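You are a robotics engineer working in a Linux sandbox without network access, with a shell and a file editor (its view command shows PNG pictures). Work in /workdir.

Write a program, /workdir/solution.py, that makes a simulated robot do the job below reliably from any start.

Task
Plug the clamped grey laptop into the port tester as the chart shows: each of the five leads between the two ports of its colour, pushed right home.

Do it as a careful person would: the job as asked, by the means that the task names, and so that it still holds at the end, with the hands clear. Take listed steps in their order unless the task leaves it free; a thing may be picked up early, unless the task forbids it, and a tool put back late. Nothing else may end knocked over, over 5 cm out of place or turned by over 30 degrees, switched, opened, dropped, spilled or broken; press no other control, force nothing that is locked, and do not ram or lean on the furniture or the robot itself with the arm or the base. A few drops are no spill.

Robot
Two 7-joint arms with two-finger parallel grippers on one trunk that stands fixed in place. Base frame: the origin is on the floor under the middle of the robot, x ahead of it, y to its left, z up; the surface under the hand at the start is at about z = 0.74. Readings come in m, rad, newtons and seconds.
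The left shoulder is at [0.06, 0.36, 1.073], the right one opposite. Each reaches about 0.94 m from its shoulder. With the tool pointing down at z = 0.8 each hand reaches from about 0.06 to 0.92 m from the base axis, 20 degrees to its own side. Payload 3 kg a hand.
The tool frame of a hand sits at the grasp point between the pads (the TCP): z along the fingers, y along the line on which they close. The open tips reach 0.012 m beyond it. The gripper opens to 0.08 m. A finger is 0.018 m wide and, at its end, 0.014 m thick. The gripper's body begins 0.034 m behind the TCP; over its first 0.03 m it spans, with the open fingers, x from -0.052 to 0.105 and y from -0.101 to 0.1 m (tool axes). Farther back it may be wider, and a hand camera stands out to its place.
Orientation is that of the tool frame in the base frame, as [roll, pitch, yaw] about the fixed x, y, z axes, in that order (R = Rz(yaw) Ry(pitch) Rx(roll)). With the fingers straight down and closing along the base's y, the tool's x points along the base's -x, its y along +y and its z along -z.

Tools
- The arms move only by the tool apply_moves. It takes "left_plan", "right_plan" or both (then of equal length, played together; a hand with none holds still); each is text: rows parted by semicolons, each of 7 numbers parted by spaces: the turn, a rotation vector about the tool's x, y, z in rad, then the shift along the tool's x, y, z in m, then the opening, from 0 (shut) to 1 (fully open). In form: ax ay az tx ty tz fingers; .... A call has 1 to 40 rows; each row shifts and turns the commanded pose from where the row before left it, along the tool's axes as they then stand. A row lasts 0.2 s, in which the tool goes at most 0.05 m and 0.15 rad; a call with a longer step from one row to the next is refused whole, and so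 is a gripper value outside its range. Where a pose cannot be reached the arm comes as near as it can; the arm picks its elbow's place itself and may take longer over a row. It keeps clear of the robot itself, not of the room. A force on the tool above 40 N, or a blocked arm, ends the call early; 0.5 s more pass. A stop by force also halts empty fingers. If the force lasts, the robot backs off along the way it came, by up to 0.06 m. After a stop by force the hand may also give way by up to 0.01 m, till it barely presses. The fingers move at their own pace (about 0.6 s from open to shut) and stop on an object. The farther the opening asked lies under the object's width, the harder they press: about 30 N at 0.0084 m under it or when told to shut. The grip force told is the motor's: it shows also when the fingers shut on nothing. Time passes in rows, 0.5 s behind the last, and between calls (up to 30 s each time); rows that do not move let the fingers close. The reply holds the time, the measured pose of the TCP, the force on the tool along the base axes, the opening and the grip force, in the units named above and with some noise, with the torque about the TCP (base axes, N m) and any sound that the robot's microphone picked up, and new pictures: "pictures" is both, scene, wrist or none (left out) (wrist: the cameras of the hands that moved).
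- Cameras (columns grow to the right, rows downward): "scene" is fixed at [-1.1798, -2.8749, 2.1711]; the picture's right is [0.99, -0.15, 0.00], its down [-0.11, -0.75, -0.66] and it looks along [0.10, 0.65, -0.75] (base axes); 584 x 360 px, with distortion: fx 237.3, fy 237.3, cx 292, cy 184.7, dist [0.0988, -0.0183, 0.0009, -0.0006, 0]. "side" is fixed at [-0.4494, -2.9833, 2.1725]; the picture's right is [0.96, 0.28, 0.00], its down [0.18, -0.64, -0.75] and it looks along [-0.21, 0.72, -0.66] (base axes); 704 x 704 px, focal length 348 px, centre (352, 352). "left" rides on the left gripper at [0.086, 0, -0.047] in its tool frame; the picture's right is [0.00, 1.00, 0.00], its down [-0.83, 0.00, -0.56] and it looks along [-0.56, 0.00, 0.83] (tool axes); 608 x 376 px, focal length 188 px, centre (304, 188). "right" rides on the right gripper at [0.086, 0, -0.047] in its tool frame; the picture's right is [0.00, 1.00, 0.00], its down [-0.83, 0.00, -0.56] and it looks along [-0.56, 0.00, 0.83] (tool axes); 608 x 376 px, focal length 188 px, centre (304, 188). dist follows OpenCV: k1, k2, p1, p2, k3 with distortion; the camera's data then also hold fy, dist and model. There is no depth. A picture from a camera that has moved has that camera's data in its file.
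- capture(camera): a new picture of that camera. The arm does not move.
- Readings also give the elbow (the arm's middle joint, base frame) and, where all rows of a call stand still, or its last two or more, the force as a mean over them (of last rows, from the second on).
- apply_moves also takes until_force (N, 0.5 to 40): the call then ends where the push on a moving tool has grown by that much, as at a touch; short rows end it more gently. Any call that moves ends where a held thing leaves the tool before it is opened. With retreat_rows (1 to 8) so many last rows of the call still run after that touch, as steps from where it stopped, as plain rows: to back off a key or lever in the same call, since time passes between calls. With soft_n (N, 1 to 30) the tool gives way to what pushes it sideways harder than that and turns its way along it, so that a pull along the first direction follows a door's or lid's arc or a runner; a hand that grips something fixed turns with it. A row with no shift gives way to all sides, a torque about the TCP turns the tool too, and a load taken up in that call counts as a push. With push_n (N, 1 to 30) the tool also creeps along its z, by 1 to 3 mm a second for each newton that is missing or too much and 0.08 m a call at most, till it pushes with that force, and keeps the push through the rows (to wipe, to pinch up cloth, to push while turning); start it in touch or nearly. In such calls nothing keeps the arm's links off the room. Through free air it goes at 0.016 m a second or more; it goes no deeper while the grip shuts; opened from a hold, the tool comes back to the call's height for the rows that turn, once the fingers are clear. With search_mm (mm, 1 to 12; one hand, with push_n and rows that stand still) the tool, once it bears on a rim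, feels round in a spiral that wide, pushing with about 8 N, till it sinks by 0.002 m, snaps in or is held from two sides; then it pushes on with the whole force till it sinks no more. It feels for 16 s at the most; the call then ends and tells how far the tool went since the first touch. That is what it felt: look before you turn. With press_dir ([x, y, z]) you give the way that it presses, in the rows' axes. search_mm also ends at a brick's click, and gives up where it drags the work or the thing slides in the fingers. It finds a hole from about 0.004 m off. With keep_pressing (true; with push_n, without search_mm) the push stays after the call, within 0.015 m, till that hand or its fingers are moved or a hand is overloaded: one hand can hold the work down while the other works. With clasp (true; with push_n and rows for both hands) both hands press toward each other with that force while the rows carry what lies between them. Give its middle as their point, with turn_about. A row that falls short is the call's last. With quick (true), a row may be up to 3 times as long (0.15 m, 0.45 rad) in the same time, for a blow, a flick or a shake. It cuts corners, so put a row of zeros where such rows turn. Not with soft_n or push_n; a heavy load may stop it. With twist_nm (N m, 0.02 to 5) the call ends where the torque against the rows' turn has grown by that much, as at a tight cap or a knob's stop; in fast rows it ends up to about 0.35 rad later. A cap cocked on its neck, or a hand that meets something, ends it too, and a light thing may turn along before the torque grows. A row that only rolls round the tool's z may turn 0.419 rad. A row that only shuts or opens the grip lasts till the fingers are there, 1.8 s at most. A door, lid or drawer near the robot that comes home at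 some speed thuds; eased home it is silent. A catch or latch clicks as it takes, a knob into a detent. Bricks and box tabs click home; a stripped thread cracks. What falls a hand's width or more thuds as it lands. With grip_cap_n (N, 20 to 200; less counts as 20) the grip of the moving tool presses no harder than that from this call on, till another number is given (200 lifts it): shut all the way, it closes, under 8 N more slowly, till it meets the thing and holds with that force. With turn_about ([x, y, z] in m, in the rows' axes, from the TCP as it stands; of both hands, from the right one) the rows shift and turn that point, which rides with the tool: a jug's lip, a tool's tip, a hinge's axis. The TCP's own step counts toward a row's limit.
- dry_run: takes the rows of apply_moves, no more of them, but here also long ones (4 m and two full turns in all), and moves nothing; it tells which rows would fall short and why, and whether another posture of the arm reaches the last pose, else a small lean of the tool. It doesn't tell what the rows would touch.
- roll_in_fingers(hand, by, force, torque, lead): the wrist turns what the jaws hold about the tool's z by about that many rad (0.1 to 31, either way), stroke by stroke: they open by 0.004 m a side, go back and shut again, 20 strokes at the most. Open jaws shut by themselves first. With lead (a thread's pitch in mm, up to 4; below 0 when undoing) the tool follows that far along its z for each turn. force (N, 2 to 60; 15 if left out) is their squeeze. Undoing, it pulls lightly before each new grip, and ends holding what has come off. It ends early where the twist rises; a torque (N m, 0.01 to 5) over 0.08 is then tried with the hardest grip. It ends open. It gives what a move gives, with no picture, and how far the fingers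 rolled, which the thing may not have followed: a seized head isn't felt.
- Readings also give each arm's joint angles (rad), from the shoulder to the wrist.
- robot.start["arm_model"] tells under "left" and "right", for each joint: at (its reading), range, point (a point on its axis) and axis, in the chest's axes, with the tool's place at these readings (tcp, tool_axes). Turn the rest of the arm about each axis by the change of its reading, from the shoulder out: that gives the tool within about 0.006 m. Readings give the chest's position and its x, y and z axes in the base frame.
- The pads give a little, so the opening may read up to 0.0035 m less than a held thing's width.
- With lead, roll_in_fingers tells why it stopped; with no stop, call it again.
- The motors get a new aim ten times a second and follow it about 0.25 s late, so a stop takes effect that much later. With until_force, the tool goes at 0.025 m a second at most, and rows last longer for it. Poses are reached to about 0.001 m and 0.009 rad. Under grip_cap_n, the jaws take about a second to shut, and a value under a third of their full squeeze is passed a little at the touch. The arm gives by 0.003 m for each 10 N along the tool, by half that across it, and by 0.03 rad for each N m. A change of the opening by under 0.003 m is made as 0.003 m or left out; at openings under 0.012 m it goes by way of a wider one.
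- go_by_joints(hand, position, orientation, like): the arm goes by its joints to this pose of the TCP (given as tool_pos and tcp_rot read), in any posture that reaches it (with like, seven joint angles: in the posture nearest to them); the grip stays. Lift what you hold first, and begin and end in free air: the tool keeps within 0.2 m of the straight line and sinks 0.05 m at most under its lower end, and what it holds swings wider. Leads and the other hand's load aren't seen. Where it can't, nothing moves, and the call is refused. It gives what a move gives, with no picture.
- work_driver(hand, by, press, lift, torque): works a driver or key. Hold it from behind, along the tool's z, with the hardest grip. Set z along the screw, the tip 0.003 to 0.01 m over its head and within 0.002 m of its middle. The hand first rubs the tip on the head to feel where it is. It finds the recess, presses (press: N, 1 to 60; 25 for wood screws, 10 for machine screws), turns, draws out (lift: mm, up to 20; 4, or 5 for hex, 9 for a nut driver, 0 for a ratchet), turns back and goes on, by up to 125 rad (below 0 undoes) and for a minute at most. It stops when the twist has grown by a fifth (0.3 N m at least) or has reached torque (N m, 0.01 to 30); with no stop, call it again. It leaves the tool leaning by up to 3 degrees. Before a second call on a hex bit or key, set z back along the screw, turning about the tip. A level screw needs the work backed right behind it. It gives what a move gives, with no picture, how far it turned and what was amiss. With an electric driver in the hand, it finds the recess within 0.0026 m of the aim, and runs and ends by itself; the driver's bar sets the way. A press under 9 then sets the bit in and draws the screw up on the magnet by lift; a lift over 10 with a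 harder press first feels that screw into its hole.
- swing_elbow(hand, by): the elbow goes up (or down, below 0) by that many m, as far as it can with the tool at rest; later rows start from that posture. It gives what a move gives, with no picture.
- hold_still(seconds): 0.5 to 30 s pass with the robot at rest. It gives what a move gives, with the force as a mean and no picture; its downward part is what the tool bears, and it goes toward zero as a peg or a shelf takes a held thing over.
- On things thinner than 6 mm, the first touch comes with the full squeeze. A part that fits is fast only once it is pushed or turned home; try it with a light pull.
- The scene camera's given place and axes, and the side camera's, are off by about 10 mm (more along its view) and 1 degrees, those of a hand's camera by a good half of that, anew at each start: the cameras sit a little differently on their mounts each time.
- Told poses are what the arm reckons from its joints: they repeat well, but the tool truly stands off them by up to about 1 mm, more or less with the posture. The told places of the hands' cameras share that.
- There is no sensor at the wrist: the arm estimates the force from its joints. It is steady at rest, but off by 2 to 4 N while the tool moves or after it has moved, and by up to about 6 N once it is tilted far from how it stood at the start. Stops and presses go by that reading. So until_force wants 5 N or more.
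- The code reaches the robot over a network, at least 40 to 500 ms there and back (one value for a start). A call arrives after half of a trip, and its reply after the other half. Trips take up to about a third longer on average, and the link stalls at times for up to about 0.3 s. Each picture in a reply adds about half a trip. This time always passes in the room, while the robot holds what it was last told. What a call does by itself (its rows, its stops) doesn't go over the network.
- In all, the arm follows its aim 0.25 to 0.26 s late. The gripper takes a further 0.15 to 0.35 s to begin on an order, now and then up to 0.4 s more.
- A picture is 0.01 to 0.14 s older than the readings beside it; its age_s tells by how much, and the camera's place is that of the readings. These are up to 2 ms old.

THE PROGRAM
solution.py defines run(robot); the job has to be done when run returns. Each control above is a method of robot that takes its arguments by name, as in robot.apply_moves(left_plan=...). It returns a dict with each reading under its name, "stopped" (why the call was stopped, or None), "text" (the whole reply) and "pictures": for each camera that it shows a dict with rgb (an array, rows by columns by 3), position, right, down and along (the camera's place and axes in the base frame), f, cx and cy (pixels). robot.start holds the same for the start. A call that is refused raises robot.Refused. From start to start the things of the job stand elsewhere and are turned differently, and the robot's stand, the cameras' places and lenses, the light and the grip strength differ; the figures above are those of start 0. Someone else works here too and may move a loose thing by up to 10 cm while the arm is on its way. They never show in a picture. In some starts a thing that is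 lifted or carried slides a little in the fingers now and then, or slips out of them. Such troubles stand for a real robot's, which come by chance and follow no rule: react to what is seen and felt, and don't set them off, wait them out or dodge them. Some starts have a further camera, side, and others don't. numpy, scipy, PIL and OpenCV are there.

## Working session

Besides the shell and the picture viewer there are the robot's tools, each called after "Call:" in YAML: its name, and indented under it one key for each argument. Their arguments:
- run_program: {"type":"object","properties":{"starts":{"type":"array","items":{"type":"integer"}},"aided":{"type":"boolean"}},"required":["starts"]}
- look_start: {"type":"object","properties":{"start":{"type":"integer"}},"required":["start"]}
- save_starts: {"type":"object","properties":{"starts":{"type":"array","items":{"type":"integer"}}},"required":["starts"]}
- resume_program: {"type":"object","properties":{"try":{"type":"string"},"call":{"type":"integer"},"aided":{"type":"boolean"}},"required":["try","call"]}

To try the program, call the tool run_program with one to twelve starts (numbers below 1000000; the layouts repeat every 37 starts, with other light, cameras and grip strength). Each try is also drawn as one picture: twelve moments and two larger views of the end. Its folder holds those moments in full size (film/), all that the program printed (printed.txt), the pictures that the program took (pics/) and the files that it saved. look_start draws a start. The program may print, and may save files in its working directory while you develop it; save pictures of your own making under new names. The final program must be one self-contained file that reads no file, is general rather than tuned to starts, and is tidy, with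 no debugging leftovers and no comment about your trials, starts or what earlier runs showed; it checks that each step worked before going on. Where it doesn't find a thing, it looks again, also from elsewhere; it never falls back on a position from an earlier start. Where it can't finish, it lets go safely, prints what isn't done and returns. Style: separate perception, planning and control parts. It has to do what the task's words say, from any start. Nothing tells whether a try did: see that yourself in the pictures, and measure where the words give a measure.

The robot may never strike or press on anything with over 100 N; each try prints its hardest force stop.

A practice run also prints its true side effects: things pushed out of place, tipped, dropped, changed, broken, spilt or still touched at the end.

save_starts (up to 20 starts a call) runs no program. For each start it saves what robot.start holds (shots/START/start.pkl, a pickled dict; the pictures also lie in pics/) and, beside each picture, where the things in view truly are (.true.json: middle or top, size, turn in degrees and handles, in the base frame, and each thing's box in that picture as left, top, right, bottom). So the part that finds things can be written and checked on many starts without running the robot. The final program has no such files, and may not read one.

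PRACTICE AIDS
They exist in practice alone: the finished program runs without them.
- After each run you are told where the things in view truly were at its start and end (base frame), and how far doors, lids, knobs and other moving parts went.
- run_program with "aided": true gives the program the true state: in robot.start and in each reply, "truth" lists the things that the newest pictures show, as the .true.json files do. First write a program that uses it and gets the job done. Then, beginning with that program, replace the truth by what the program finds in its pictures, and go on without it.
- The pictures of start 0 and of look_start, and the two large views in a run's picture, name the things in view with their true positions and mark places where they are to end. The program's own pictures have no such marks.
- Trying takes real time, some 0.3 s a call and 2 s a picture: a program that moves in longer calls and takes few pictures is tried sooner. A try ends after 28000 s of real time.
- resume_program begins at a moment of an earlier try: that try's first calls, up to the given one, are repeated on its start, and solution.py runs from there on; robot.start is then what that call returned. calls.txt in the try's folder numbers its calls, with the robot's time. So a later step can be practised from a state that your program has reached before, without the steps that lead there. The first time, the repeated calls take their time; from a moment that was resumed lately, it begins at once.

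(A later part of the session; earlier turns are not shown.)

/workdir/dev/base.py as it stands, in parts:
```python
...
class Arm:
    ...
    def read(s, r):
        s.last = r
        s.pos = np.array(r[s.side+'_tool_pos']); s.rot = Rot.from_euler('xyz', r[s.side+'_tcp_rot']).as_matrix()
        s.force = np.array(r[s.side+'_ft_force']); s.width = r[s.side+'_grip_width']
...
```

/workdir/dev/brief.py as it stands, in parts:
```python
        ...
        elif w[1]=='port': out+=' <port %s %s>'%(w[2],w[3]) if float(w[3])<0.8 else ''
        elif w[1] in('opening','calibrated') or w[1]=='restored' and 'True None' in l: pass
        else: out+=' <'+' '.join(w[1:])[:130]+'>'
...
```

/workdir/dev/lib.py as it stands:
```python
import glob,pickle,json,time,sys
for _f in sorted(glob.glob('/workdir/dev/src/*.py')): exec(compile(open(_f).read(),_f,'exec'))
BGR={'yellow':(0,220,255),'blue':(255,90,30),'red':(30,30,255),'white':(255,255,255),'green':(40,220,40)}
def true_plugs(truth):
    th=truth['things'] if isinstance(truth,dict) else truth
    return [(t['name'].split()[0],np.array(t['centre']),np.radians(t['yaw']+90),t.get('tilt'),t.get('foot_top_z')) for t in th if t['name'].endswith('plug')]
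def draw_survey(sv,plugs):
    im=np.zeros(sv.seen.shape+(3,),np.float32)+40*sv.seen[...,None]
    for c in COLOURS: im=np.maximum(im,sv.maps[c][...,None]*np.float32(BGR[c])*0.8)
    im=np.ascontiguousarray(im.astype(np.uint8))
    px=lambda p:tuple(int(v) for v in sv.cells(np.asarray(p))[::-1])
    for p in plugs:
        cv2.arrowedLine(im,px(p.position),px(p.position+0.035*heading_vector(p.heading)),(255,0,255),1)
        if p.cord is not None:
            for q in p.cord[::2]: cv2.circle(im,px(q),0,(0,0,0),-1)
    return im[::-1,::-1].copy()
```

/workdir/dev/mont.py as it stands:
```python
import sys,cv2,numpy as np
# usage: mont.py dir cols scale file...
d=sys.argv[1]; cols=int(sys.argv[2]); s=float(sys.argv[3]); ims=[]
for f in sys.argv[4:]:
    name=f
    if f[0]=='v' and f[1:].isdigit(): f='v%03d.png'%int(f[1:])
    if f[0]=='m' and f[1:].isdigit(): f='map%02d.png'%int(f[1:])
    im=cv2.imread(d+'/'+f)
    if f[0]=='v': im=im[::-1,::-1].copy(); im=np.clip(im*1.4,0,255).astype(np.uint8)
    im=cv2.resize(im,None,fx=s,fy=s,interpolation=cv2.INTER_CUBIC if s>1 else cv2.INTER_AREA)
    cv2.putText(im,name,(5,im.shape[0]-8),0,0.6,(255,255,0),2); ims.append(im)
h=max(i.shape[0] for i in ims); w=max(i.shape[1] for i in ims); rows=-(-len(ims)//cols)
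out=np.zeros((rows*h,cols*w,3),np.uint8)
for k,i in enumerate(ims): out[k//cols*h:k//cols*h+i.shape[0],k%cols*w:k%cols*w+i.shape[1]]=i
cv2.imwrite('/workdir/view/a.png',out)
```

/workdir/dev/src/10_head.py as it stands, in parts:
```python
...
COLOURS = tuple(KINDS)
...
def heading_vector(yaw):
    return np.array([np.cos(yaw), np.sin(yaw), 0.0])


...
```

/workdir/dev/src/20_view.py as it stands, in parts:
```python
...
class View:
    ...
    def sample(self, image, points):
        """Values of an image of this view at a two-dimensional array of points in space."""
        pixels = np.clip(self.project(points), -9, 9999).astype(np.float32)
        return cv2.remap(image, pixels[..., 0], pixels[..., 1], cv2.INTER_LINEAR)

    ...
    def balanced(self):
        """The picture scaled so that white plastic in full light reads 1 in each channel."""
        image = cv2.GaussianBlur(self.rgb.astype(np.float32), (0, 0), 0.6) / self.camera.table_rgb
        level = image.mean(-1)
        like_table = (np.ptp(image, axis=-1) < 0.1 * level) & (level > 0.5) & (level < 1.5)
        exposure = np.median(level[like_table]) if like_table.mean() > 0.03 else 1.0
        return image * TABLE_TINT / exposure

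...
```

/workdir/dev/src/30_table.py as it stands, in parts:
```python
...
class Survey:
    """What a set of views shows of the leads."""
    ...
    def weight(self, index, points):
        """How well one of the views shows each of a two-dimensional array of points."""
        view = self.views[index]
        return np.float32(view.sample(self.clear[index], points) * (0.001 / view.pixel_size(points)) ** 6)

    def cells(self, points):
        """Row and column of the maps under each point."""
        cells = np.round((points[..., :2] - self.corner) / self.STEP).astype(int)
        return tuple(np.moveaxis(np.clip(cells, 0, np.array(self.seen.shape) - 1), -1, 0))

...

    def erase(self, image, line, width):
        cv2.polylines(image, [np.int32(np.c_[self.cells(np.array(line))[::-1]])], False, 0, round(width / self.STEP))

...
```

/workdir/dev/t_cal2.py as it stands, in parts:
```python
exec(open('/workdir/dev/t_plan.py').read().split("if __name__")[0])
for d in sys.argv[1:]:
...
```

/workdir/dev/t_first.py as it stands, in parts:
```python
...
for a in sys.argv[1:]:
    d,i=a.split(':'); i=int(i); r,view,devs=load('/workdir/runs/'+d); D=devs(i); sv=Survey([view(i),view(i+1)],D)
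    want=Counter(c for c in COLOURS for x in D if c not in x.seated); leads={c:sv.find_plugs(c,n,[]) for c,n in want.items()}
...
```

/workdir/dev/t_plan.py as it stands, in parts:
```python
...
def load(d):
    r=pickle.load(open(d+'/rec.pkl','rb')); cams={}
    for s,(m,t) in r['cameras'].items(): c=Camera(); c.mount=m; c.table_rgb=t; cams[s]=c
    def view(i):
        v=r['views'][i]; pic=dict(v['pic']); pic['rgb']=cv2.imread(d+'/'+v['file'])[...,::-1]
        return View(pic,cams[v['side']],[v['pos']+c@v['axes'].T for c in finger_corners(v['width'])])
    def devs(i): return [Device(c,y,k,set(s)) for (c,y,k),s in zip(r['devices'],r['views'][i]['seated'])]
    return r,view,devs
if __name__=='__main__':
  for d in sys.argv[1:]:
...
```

```bash
cd /workdir; sed -i "s/elif w\[1\] in('opening','calibrated')/elif w[1] in('opening','calibrated','ELB')/" dev/brief.py; python3 dev/brief.py runs/023_start10 | cut -c1-200 | head -45
```

```text
== runs/023_start10
 1 v14 n10 drag red L l [-.153 .063] h-78 y-75 t0 c2.8 g2.5 OK
 2 v17 n10 park red L l [-.19 .059] h-78 y-78 t0 c1.8 q0.97 g20.2 OK
 3 v21 n10 park blu T r [-.044 -.145] h60 y15 t.3 c3.5 q0.98 g14.0(p1) OK
 7 v31 n9 park blu T r [-.083 -.1] h-63 y-36 t0 c2.6 q0.98 g14.0(p-2) OK
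11 v41 n8 park yel T r [-.077 .032] h-63 y-27 t15 c3.6 q0.94 g11.2 OK
15 v51 n9 park yel L l [-.037 .047] h-6 y-6 t15 c2.9 q0.95 g11.2 OK
19 v61 n9 park blu L l [-.151 .018] h-21 y-21 t0 c3.2 q0.96 g14.4 OK
23 v71 n8 park blu T r [-.147 -.136] h-81 y99 t0 c2.5 q0.96 g14.0 OK
27 v81 n8 drag whi T r [-.164 -.227] h37 y15 t0 c5.6 g2.9 OK
28 v84 n10 inse blu T r [-.151 -.181] h-81 y-81 t0 c0.1 q0.96 g14.0 sear! OK
32 v96 n7 drag whi T r [-.206 -.111] h57 y69 t0 c8.0 H4 g0.0 FAIL
36 v105 n7 drag whi L l [-.185 .021] h40 y60 t0 c8.6 g3.2 OK
40 v114 n7 park whi L l [-.17 .054] h54 y63 t0 c7.8 q0.59 FAIL
44 v123 n7 drag whi L l [-.17 .054] h51 y-121 t0 c8.3 g2.5 OK
45 v126 n9 park whi L l [-.156 .08] h90 y-90 t0 c3.6 q0.83 H7 H7 H6 FAIL
46 v129 n9 park whi L l [-.156 .082] h84 y77 t0 c3.4 q0.84 g16.2(p-5) OK
47 v133 n9 park whi L l [-.138 .045] h-57 y-57 t0 c5.5 q0.89 H5 g15.8 OK
48 v137 n9 inse whi L r [-.182 .248] h81 y111 t.3 c1.0 q0.67 g0.0(p-4) FAIL
49 v141 n9 inse blu L l [-.196 .196] h33 y33 t0 c4.2 q0.81 H17 H4 g14.4(p6) sear(p7 @-5,2,-0) regr(p3 @-6,2,1) firm! OK
50 v149 n8 inse whi L l [-.15 .256] h99 y92 t0 c0.4 q0.92 g16.6 sear(p-3 @-6,3,3) TURN sear! OK
54 v167 n6 park yel T l [-.159 -.131] h-66 y-66 t0 c1.9 q0.94 g11.2 OK
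58 v177 n6 inse yel T r [-.19 -.163] h-66 y-66 t0 c7.1 q0.92 g11.2 sear! OK
61 v187 n6 inse gre L l [-.285 -.042] h-111 y-147 t0 c3.7 q0.83 H5 g9.0(p3) sear! OK
65 v199 n4 drag red T r [-.173 -.003] h-90 y28 t0 c4.9 g2.9 OK
69 v208 n4 inse red T r [-.203 -.164] h27 y27 t0 c7.1 q0.99 g20.2 sear! OK
73 v220 n3 inse yel L l [-.197 .135] h102 y75 t0 c7.5 q0.97 g11.2(p1) sear! OK
77 v232 n2 inse red L r [-.279 -.04] h84 y106 t.3 c8.6 q0.91 g20.2(p-3) sear! OK
81 v244 n1 inse gre T r [-.246 -.06] h-144 y171 t0 c8.2 q0.96 g9.0 sear! OK
85 v256 n0 drag whi T l [-.067 .165] h6 y12 t.3 c10.5 H5 g2.2 <SNAG 4 [4.8 -4.2 -1.6]> laid2.2 FAIL
89 v265 n0 drag whi T l [-.105 .064] h-77 y-39 t.3 c10.7 g2.9(p1) <SNAG 5 [6.7 -0.4 -0.9]> laid2.9 FAIL
93 v274 n0 drag whi T l [-.071 .118] h-23 y26 t0 c8.6 H4 g2.9(p-14) <HEARD pop> <SNAG 4 [1.6 -0.7 -4.1]> laid2.9 FAIL POP <port white 0> <port white 0.02812>
97 v285 n1 drag whi L r [-.115 .043] h-62 y110 t0 c8.6 g2.9(p-22) OK
101 v294 n0 drag whi L l [-.089 .083] h-72 y-46 t0 c8.5 g2.5(p-18) OK
105 v303 n1 inse whi L l [-.168 .186] h-18 y-18 t0 c0.7 q0.84 g16.2(p-11) sear(p-7 @-2,2,5) regr(p0 @-3,2,2) firm! OK
109 v317 n0 drag whi T r [-.084 .131] h23 y132 t0 c8.6 g2.5(p-47) <SNAG 12 [5.1 -3.2 2.7]> laid2.5 FAIL
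113 v326 n0 drag whi T l [-.143 .099] h12 y-48 t.3 c8.7 g2.9(p2) <HEARD pop> OK POP <port white 0> <port white 0.03226>
117 v337 n1 park whi L l [-.114 .186] h165 y-15 t15 c4.4 q0.93 g15.8(p-14) OK
121 v347 n1 inse whi T r [-.183 .207] h129 y129 t0 c1.4 q0.62 FAIL
125 v356 n1 inse whi T r [-.182 .207] h129 y129 t0 c3.6 q0.64 FAIL
129 v365 n1 park whi L l [-.183 .208] h129 y-51 t0 c3.7 q0.77 g16.2(p-19) OK
133 v375 n1 park whi L r [-.193 .221] h132 y132 t0 c4.4 q0.68 g16.2(p-19) OK
137 v385 n1 inse whi T r [-.224 .196] h129 y129 t0 c1.4 q0.76 g16.2(p-18) sear(p-17 @-6,1,8) TURN sear! OK
141 v403 n0 drag whi L l [-.171 -.053] h-81 y-69 t0 c12.3 H5 g0.0(p-18) FAIL
145 v412 n0 drag whi L l [-.169 -.074] h-82 y-101 t0 c16.9 H11 H10 H9 FAIL
```

```bash
cd /workdir; python3 dev/mont.py runs/023_start10 3 0.72 m01 m02 m03 m07 m11 m15 m19 m23 m27 m32 m40 m45 m49 m54 m65 m77 m85 m141
```

```text
(no output)
```

View /workdir/view/a.png

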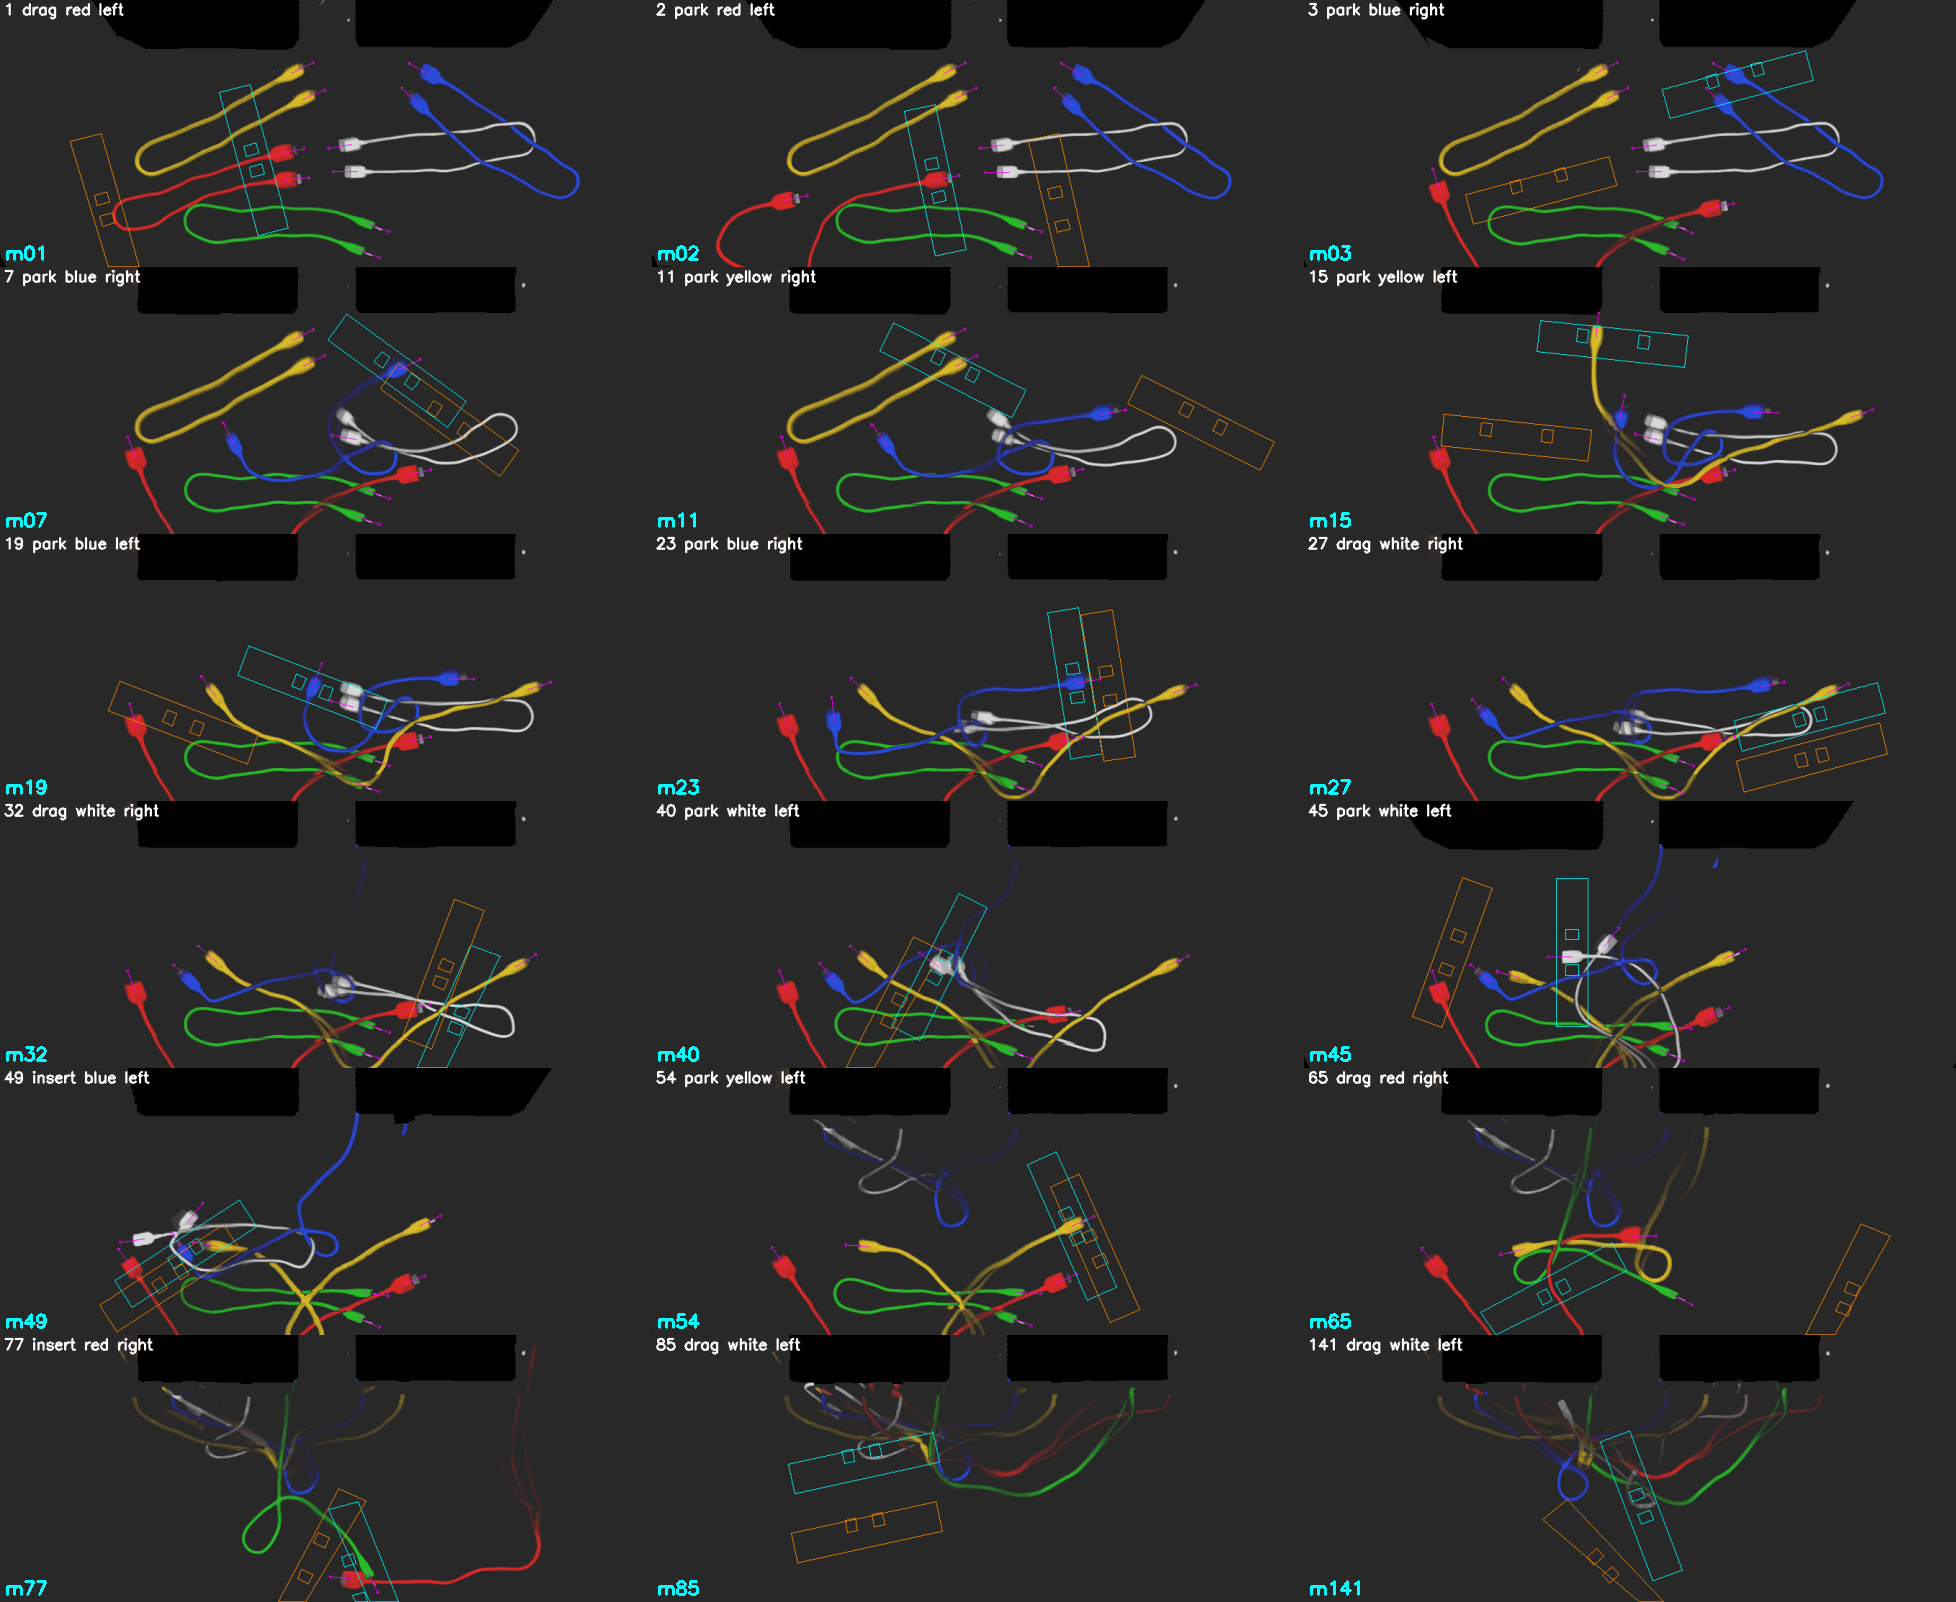

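```bash
cd /workdir; python3 dev/brief.py runs/023_start4 | cut -c1-150 | head -34; python3 dev/mont.py runs/023_start4 3 0.72 $(python3 dev/brief.py runs/023_start4 | awk 'NR>1 && NR<=19 {printf "m%s ", $1}')
```

```text
== runs/023_start4
 1 v14 n10 park blu T l [-.085 -.034] h60 y24 t0 c2.5 q0.95 g13.9 OK
 5 v24 n8 drag red L l [-.166 .037] h-96 y-97 t0 c3.4 g2.2 OK
 9 v33 n8 park yel L r [-.107 .067] h-120 y60 t15 c3.2 q0.90 g10.9 OK
13 v43 n8 park yel T r [-.073 .038] h-165 y15 t0 c3.2 q0.90 g10.9 OK
17 v53 n8 drag blu T r [-.051 -.052] h66 y44 t15 c4.3 g2.8 OK
21 v62 n8 park red L l [-.179 .099] h-120 y-102 t0 c4.0 q0.77 g20.1(p1) OK
25 v72 n7 park red L l [-.149 .112] h-84 y-84 t0 c2.4 q0.88 g20.1 OK
29 v82 n8 drag whi T l [-.223 -.061] h96 y0 t0 c8.5 H10 H10 H10 FAIL
33 v90 n8 drag whi T r [-.325 -.213] h-127 y58 t0 c7.4 H6 g0.0 FAIL
37 v99 n8 drag whi T l [-.194 -.071] h55 y-149 t0 c9.6 g3.4 OK
38 v102 n10 inse red L l [-.139 .158] h-84 y-84 t0 c0.0 q0.96 g20.1 sear! OK
39 v108 n9 inse red T l [-.198 .138] h-69 y-91 t15 c2.5 q0.92 H7 H6 H6 FAIL
40 v111 n9 park red T r [-.197 .137] h-69 y89 t0 c3.7 q0.95 H9 g31.6(p-4) FAIL
41 v115 n9 inse red T l [-.193 .141] h-90 y-108 t15 c2.9 q0.87 g19.8(p-1) sear! OK
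42 v121 n8 inse blu T l [-.169 -.216] h15 y15 t0 c0.0 q0.97 g13.9 sear! OK
43 v127 n7 inse blu L l [-.171 .101] h69 y69 t0 c0.0 q0.97 g13.9(p-5) sear(p-3 @-2,-1,2) regr(p-2 @-2,-1,2) firm! OK
47 v141 n5 inse whi L l [-.157 .033] h-3 y-48 t0 c3.2 q0.69 g16.1(p-6) sear(p-3 @-2,-0,2) TURN laid16.1 FAIL
48 v152 n6 inse whi T l [-.21 -.099] h-90 y-60 t0 c1.2 q0.78 g16.1(p-14) sear(p-15 @-4,-0,6) FAIL
49 v158 n6 inse whi L l [-.11 .011] h66 y75 t0 c4.0 q0.83 g16.1(p-5) <SNAG 9 [1.7 -6.7 -2.4]> c16.1(p-5) <SNAG 4 [2.2 -10.9 -3.1]> laid16.1 FAIL
50 v163 n6 drag whi T l [-.049 -.117] h-15 y-14 t0 c5.0 g2.5(p-15) OK
54 v172 n5 inse whi T l [-.196 -.215] h-54 y-54 t0 c1.3 q0.83 g15.8(p-9) sear! OK
58 v184 n4 inse yel T l [-.274 -.175] h-165 y-165 t0 c7.0 q0.95 g10.9 sear! OK
62 v196 n3 inse yel L l [-.182 -.152] h-111 y-111 t0 c7.0 q0.93 g10.9 sear! OK
66 v208 n2 inse gre L l [-.25 .068] h-87 y-87 t0 c7.3 q0.97 g9.0 sear! OK
70 v220 n1 inse gre T l [-.287 .077] h-99 y-99 t0 c7.2 q0.98 g8.7 sear! OK
74 v232 n0 drag whi L r [-.156 -.02] h-40 y87 t0 c12.4 g1.9(p-4) <SNAG 17 [6.7 3.4 0.2]> laid1.9 FAIL
78 v241 n0 drag whi L l [-.088 -.106] h-21 y-6 t0 c8.1 g2.5(p-15) <SNAG 7 [9.2 -0.1 -0.6]> laid2.5 FAIL
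82 v250 n0 drag whi L l [-.155 -.083] h-45 y20 t0 c8.0 g2.2(p-18) OK
86 v259 n0 drag whi L r [-.283 -.185] h-173 y28 t0 c7.9 g2.5(p-27) <SNAG 8 [8 -2.3 0.8]> laid2.5 FAIL
90 v268 n0 drag whi L l [-.265 -.195] h-104 y-126 t0 c8.3 g2.2(p-26) OK
94 v277 n0 drag whi L l [-.134 -.047] h-13 y-14 t0 c10.3 H3 g2.5(p-24) OK
98 v286 n0 drag whi L l [-.137 -.112] h23 y35 t0 c8.3 g2.5(p-8) <HEARD pop> OK POP <port white 0> <port white 0.06984>
102 v297 n0 drag whi T r [-.326 -.157] h-129 y61 t0 c8.4 g2.2(p-8) OK
```

View /workdir/view/a.png

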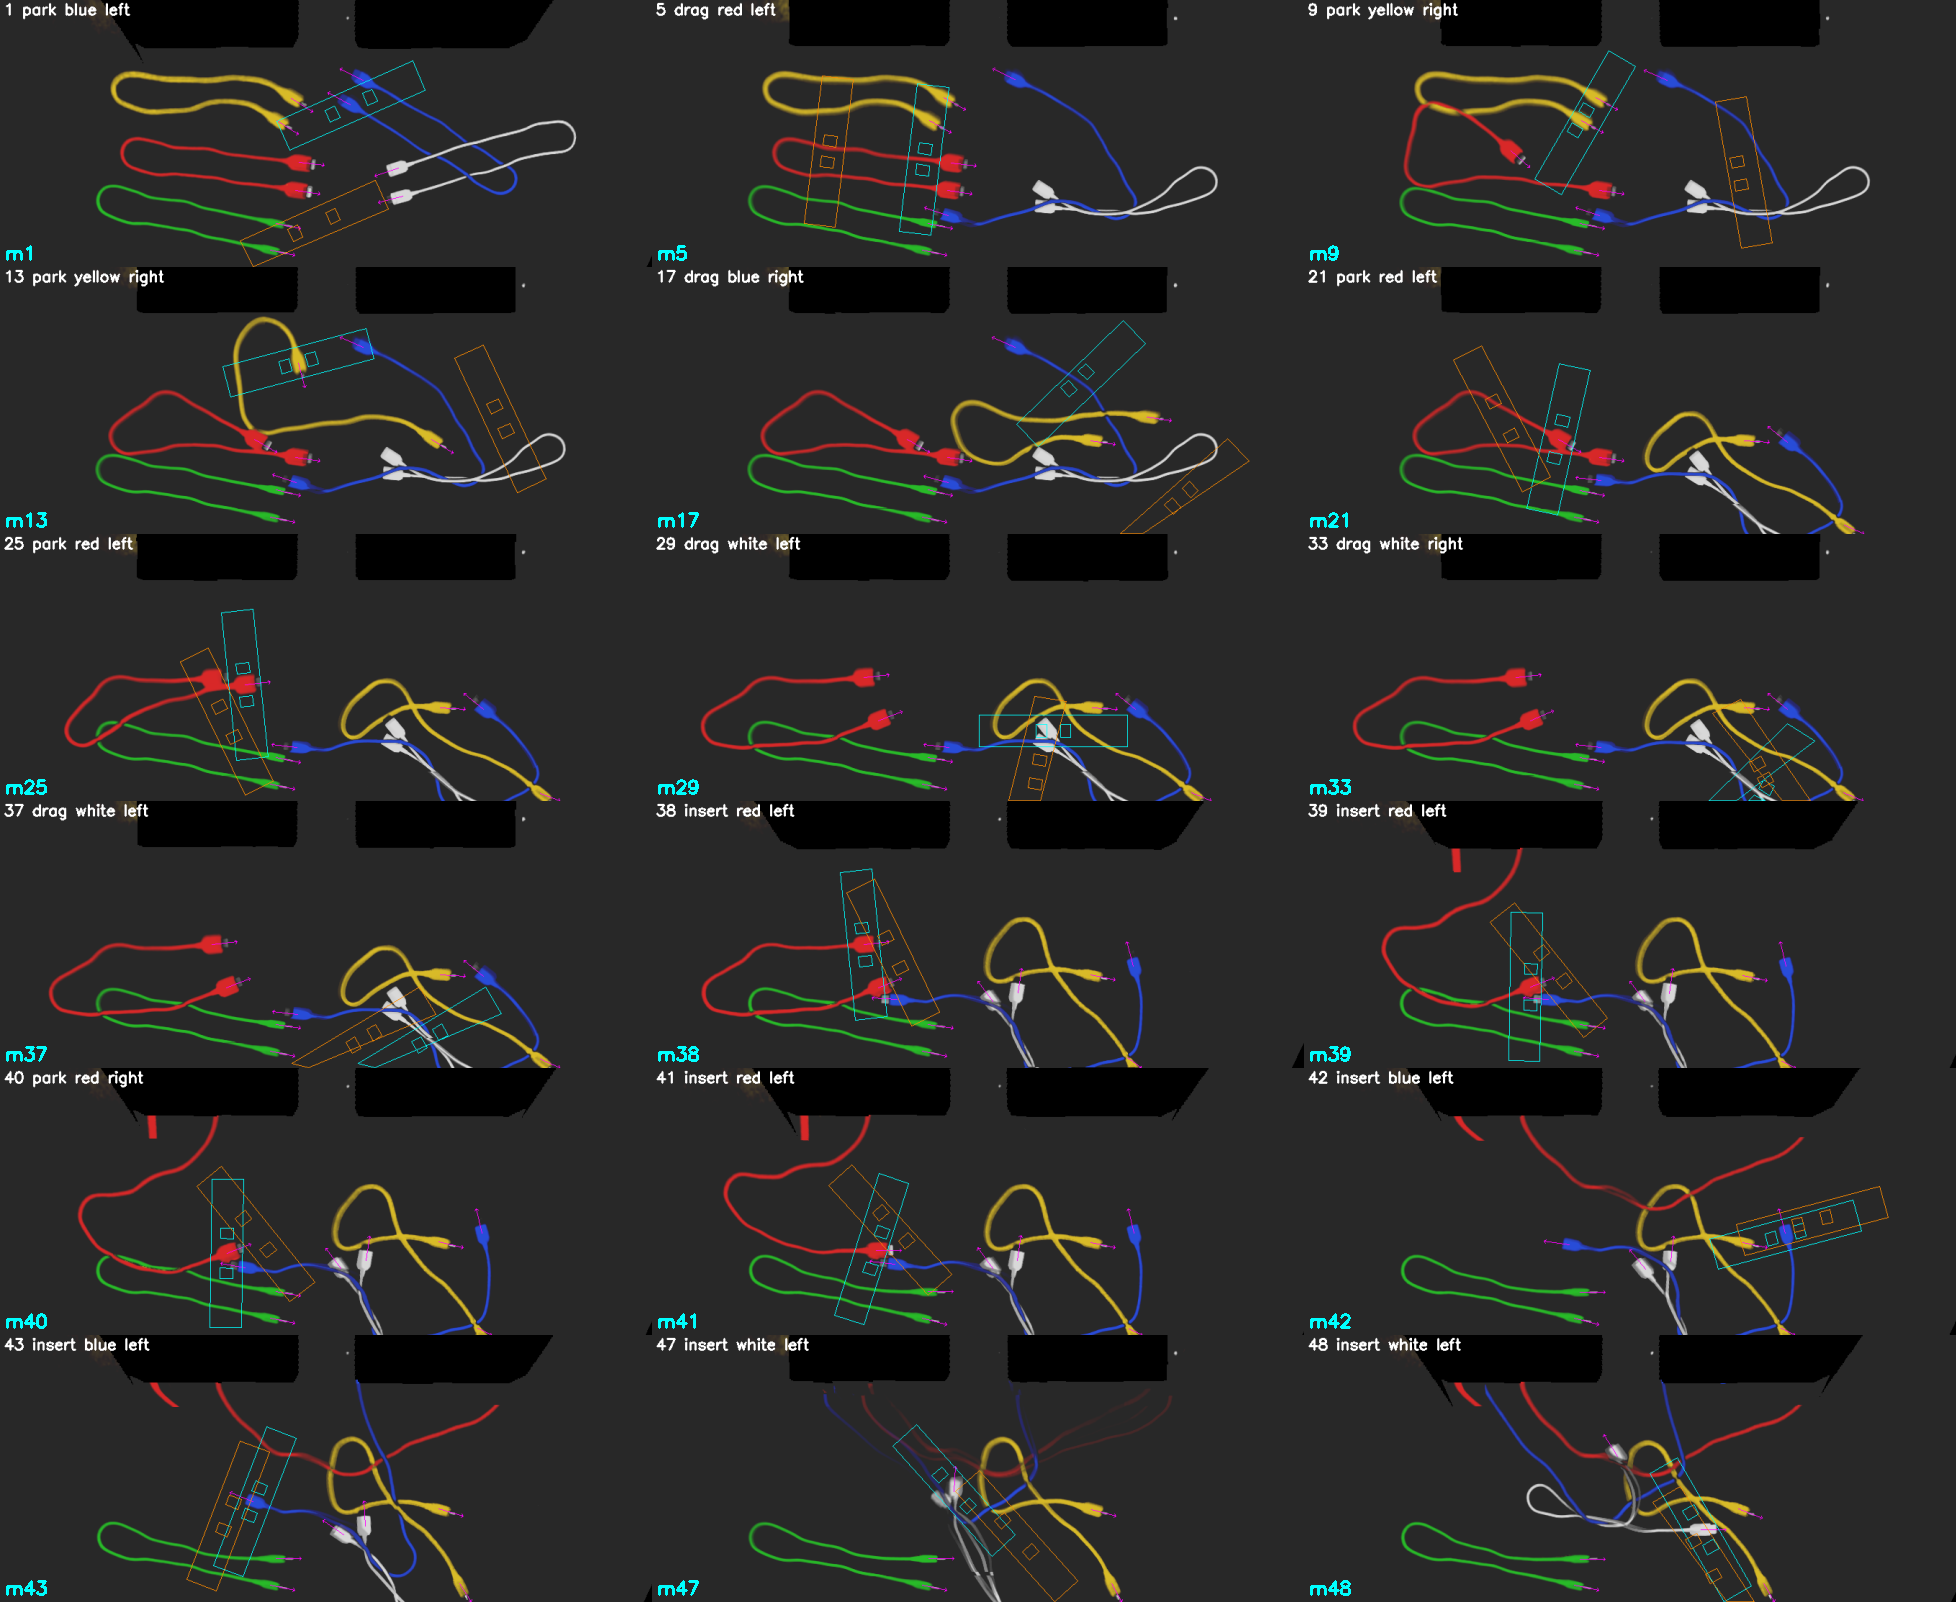

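```bash
cd /workdir; cat > dev/t_init.py <<'E'
exec(open('/workdir/dev/t_plan.py').read().split("if __name__")[0])
ims=[]
for d in sys.argv[1:]:
    r,view,devs=load('/workdir/runs/'+d); D=devs(12); V=[view(12),view(13)]; sv=Survey(V,D)
    W=[sv.weight(k,sv.grid) for k in range(2)]
    im=sum(w[...,None]*v.sample(v.balanced(),sv.grid) for v,w in zip(V,W))/(sum(W)[...,None]+1e-9)
    im=np.uint8(np.clip(im*230,0,255))[::-1,::-1,::-1][40:,80:-60].copy(); cv2.putText(im,d[9:],(5,25),0,0.8,(255,255,255),2); ims.append(im)
h=min(i.shape[0] for i in ims); w=min(i.shape[1] for i in ims); ims=[i[:h,:w] for i in ims]; ims+=[ims[0]*0]*(-len(ims)%3)
cv2.imwrite('/workdir/view/a.png',np.vstack([np.hstack(ims[k:k+3]) for k in range(0,len(ims),3)]))
E
python3 dev/t_init.py 023_start4 023_start10 023_start15 023_start20 023_start14 023_start19 023_start8 022_start26 022_start32 022_start13 022_start7 022_start18 022_start1 022_start16 022_start21
```

```text
(no output)
```

View /workdir/view/a.png

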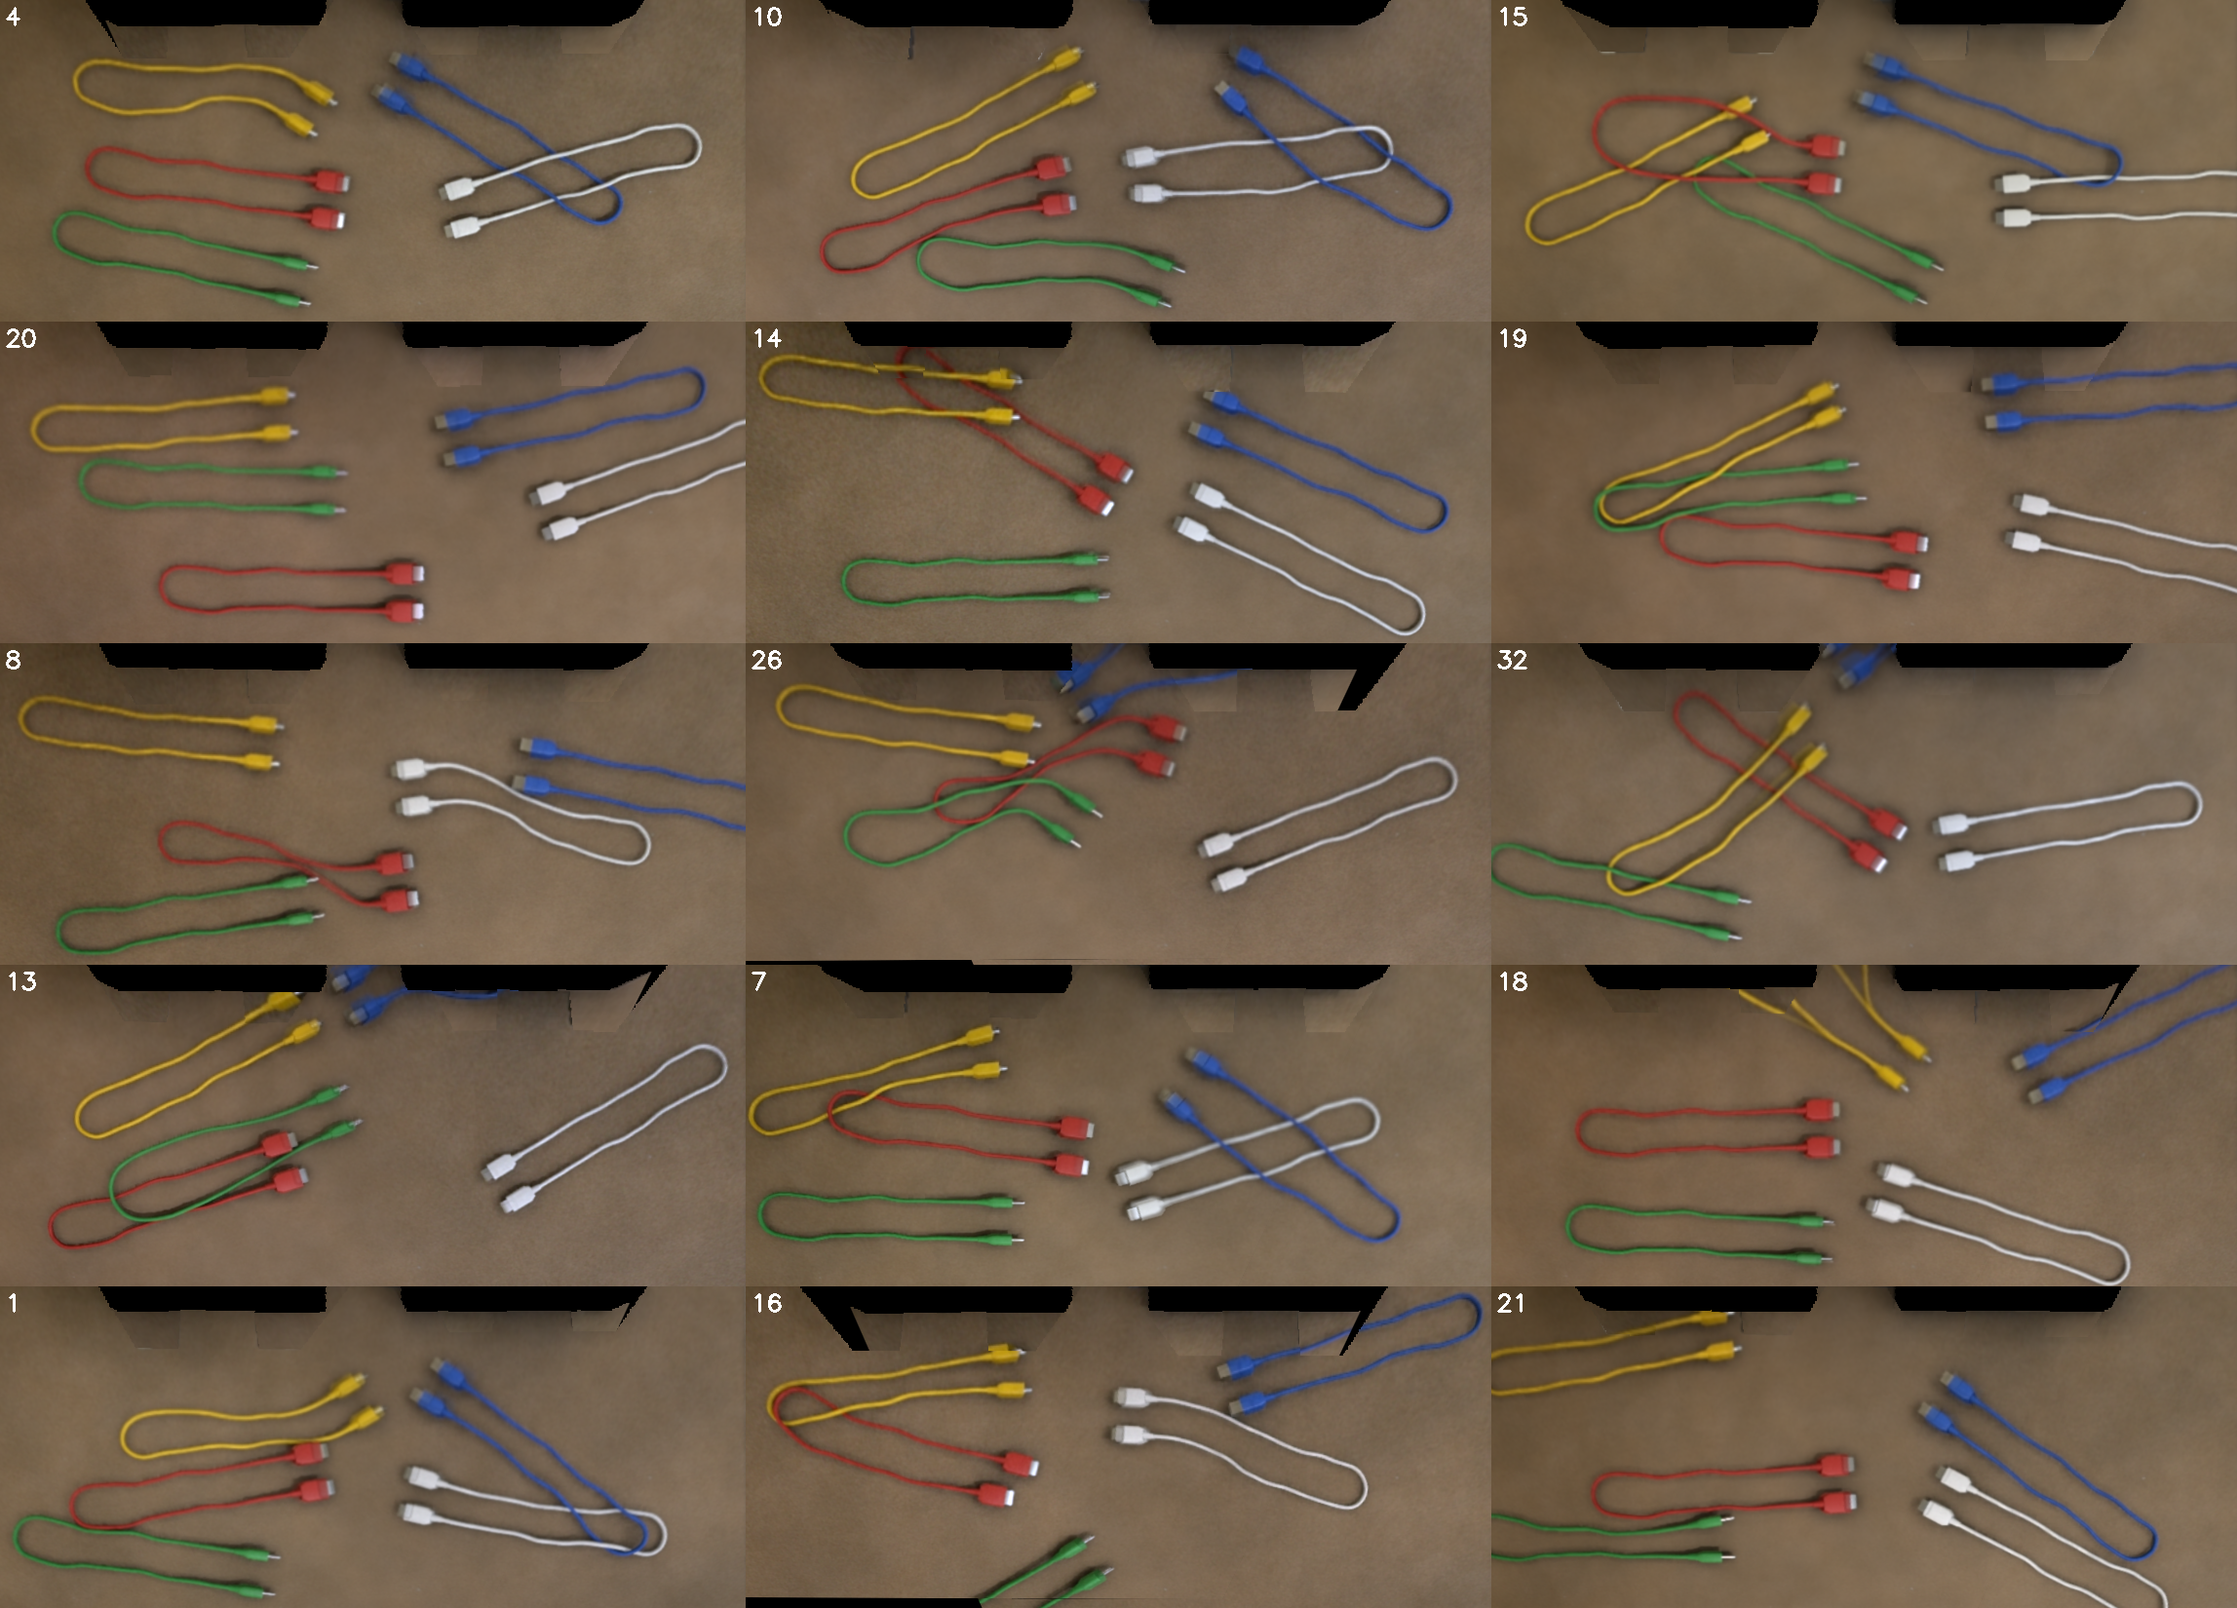

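```bash
cd /workdir; python3 - <<'E'
import re
def sub(f,a,b,n=1):
    p='/workdir/dev/src/'+f; s=open(p).read(); assert s.count(a)>=1,(f,a); open(p,'w').write(s.replace(a,b,n))
sub('30_table.py',"""    def erase(self""","""    def hides(self, upper, lower):
        \"\"\"How plainly one lead is seen to lie across another, whose cord goes on at both sides of it.\"\"\"
        cover, below = self.maps[upper], self.maps[lower]
        near = (cv2.blur(below, (15, 15)) > 0.08) & (cover > below + 0.3)
        rays = np.array([np.outer(np.arange(0.006, 0.0141, 0.002), heading_vector(way))
                         for way in np.radians(np.arange(0, 180, 10))])
        sides = [below[self.cells(self.grid[near][:, None, None] + sign * rays)].mean(-1) for sign in (1, -1)]
        return float((np.minimum(*sides) * (cover - below)[near][:, None]).max(initial=0.0))

    def erase(self""")
E
cat > dev/t_layer.py <<'E'
exec(open('/workdir/dev/t_plan.py').read().split("if __name__")[0])
for d in sys.argv[1:]:
    r,view,devs=load('/workdir/runs/'+d); D=devs(12); sv=Survey([view(12),view(13)],D); t0=time.time()
    print(d[9:],' '.join('%s/%s %.2f'%(u[0],l[0],h) for u,l in itertools.permutations(COLOURS,2) if (h:=sv.hides(u,l))>0.08),'%.2fs'%(time.time()-t0))
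E
python3 dev/t_layer.py 023_start4 023_start10 023_start15 023_start20 023_start14 023_start19 023_start8 022_start26 022_start32 022_start13 022_start7 022_start18 022_start1 022_start16 022_start21
```

```text
4 b/w 0.90 w/b 0.96 0.03s
10 b/w 0.82 w/b 0.85 0.03s
15 y/r 0.43 y/g 0.48 b/w 0.85 r/y 0.84 r/g 0.54 w/b 0.45 w/r 0.09 g/y 0.13 0.05s
20 w/r 0.13 0.02s
14 y/r 0.92 r/y 0.35 w/y 0.14 w/r 0.18 0.04s
19 y/g 0.64 w/r 0.08 g/y 0.60 0.04s
8 b/w 0.10 w/r 0.43 0.03s
26 y/r 0.13 y/g 0.13 r/y 0.13 r/g 0.14 w/r 0.42 g/r 0.68 0.04s
32 y/r 0.68 y/g 0.82 r/y 0.14 g/y 0.80 0.03s
13 y/r 0.30 y/g 0.22 r/g 0.53 g/r 0.96 0.03s
7 y/r 0.91 b/w 0.68 r/y 0.91 0.04s
18  0.02s
1 y/r 0.10 y/g 0.19 b/w 0.85 r/y 0.26 r/g 0.16 w/b 0.88 0.04s
16 y/r 0.96 r/y 0.90 g/y 0.09 0.03s
21 w/y 0.09 0.02s
```

```bash
cd /workdir; cat > /tmp/z.py <<'E'
exec(open('/workdir/dev/t_plan.py').read().split("if __name__")[0])
out=[]
for d,u,l in (('023_start4','blue','white'),('023_start10','blue','white'),('022_start7','yellow','red'),('022_start32','green','yellow'),('022_start1','white','blue'),('023_start15','blue','white'),('023_start8','white','red')):
    r,view,devs=load('/workdir/runs/'+d); D=devs(12); V=[view(12),view(13)]; sv=Survey(V,D)
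    cover, below = sv.maps[u], sv.maps[l]
    near = (cv2.blur(below, (15, 15)) > 0.08) & (cover > below + 0.3)
    rays = np.array([np.outer(np.arange(0.006, 0.0141, 0.002), heading_vector(way)) for way in np.radians(np.arange(0, 180, 10))])
    sides = [below[sv.cells(sv.grid[near][:, None, None] + sign * rays)].mean(-1) for sign in (1, -1)]
    sc=(np.minimum(*sides) * (cover - below)[near][:, None]).max(1); i,j=np.argwhere(near)[sc.argmax()]
    W=[sv.weight(k,sv.grid) for k in range(2)]
    im=sum(w[...,None]*v.sample(v.balanced(),sv.grid) for v,w in zip(V,W))/(sum(W)[...,None]+1e-9)
    a=np.uint8(np.clip(im*230,0,255))[i-25:i+25,j-25:j+25,::-1]; b=np.uint8(np.dstack([cover,below,below*0])*255)[i-25:i+25,j-25:j+25]
    out.append(cv2.resize(np.vstack([a,b]),None,fx=5,fy=5,interpolation=cv2.INTER_NEAREST))
cv2.imwrite('/workdir/view/a.png',np.hstack(out))
E
python3 /tmp/z.py
```

```text
(no output)
```

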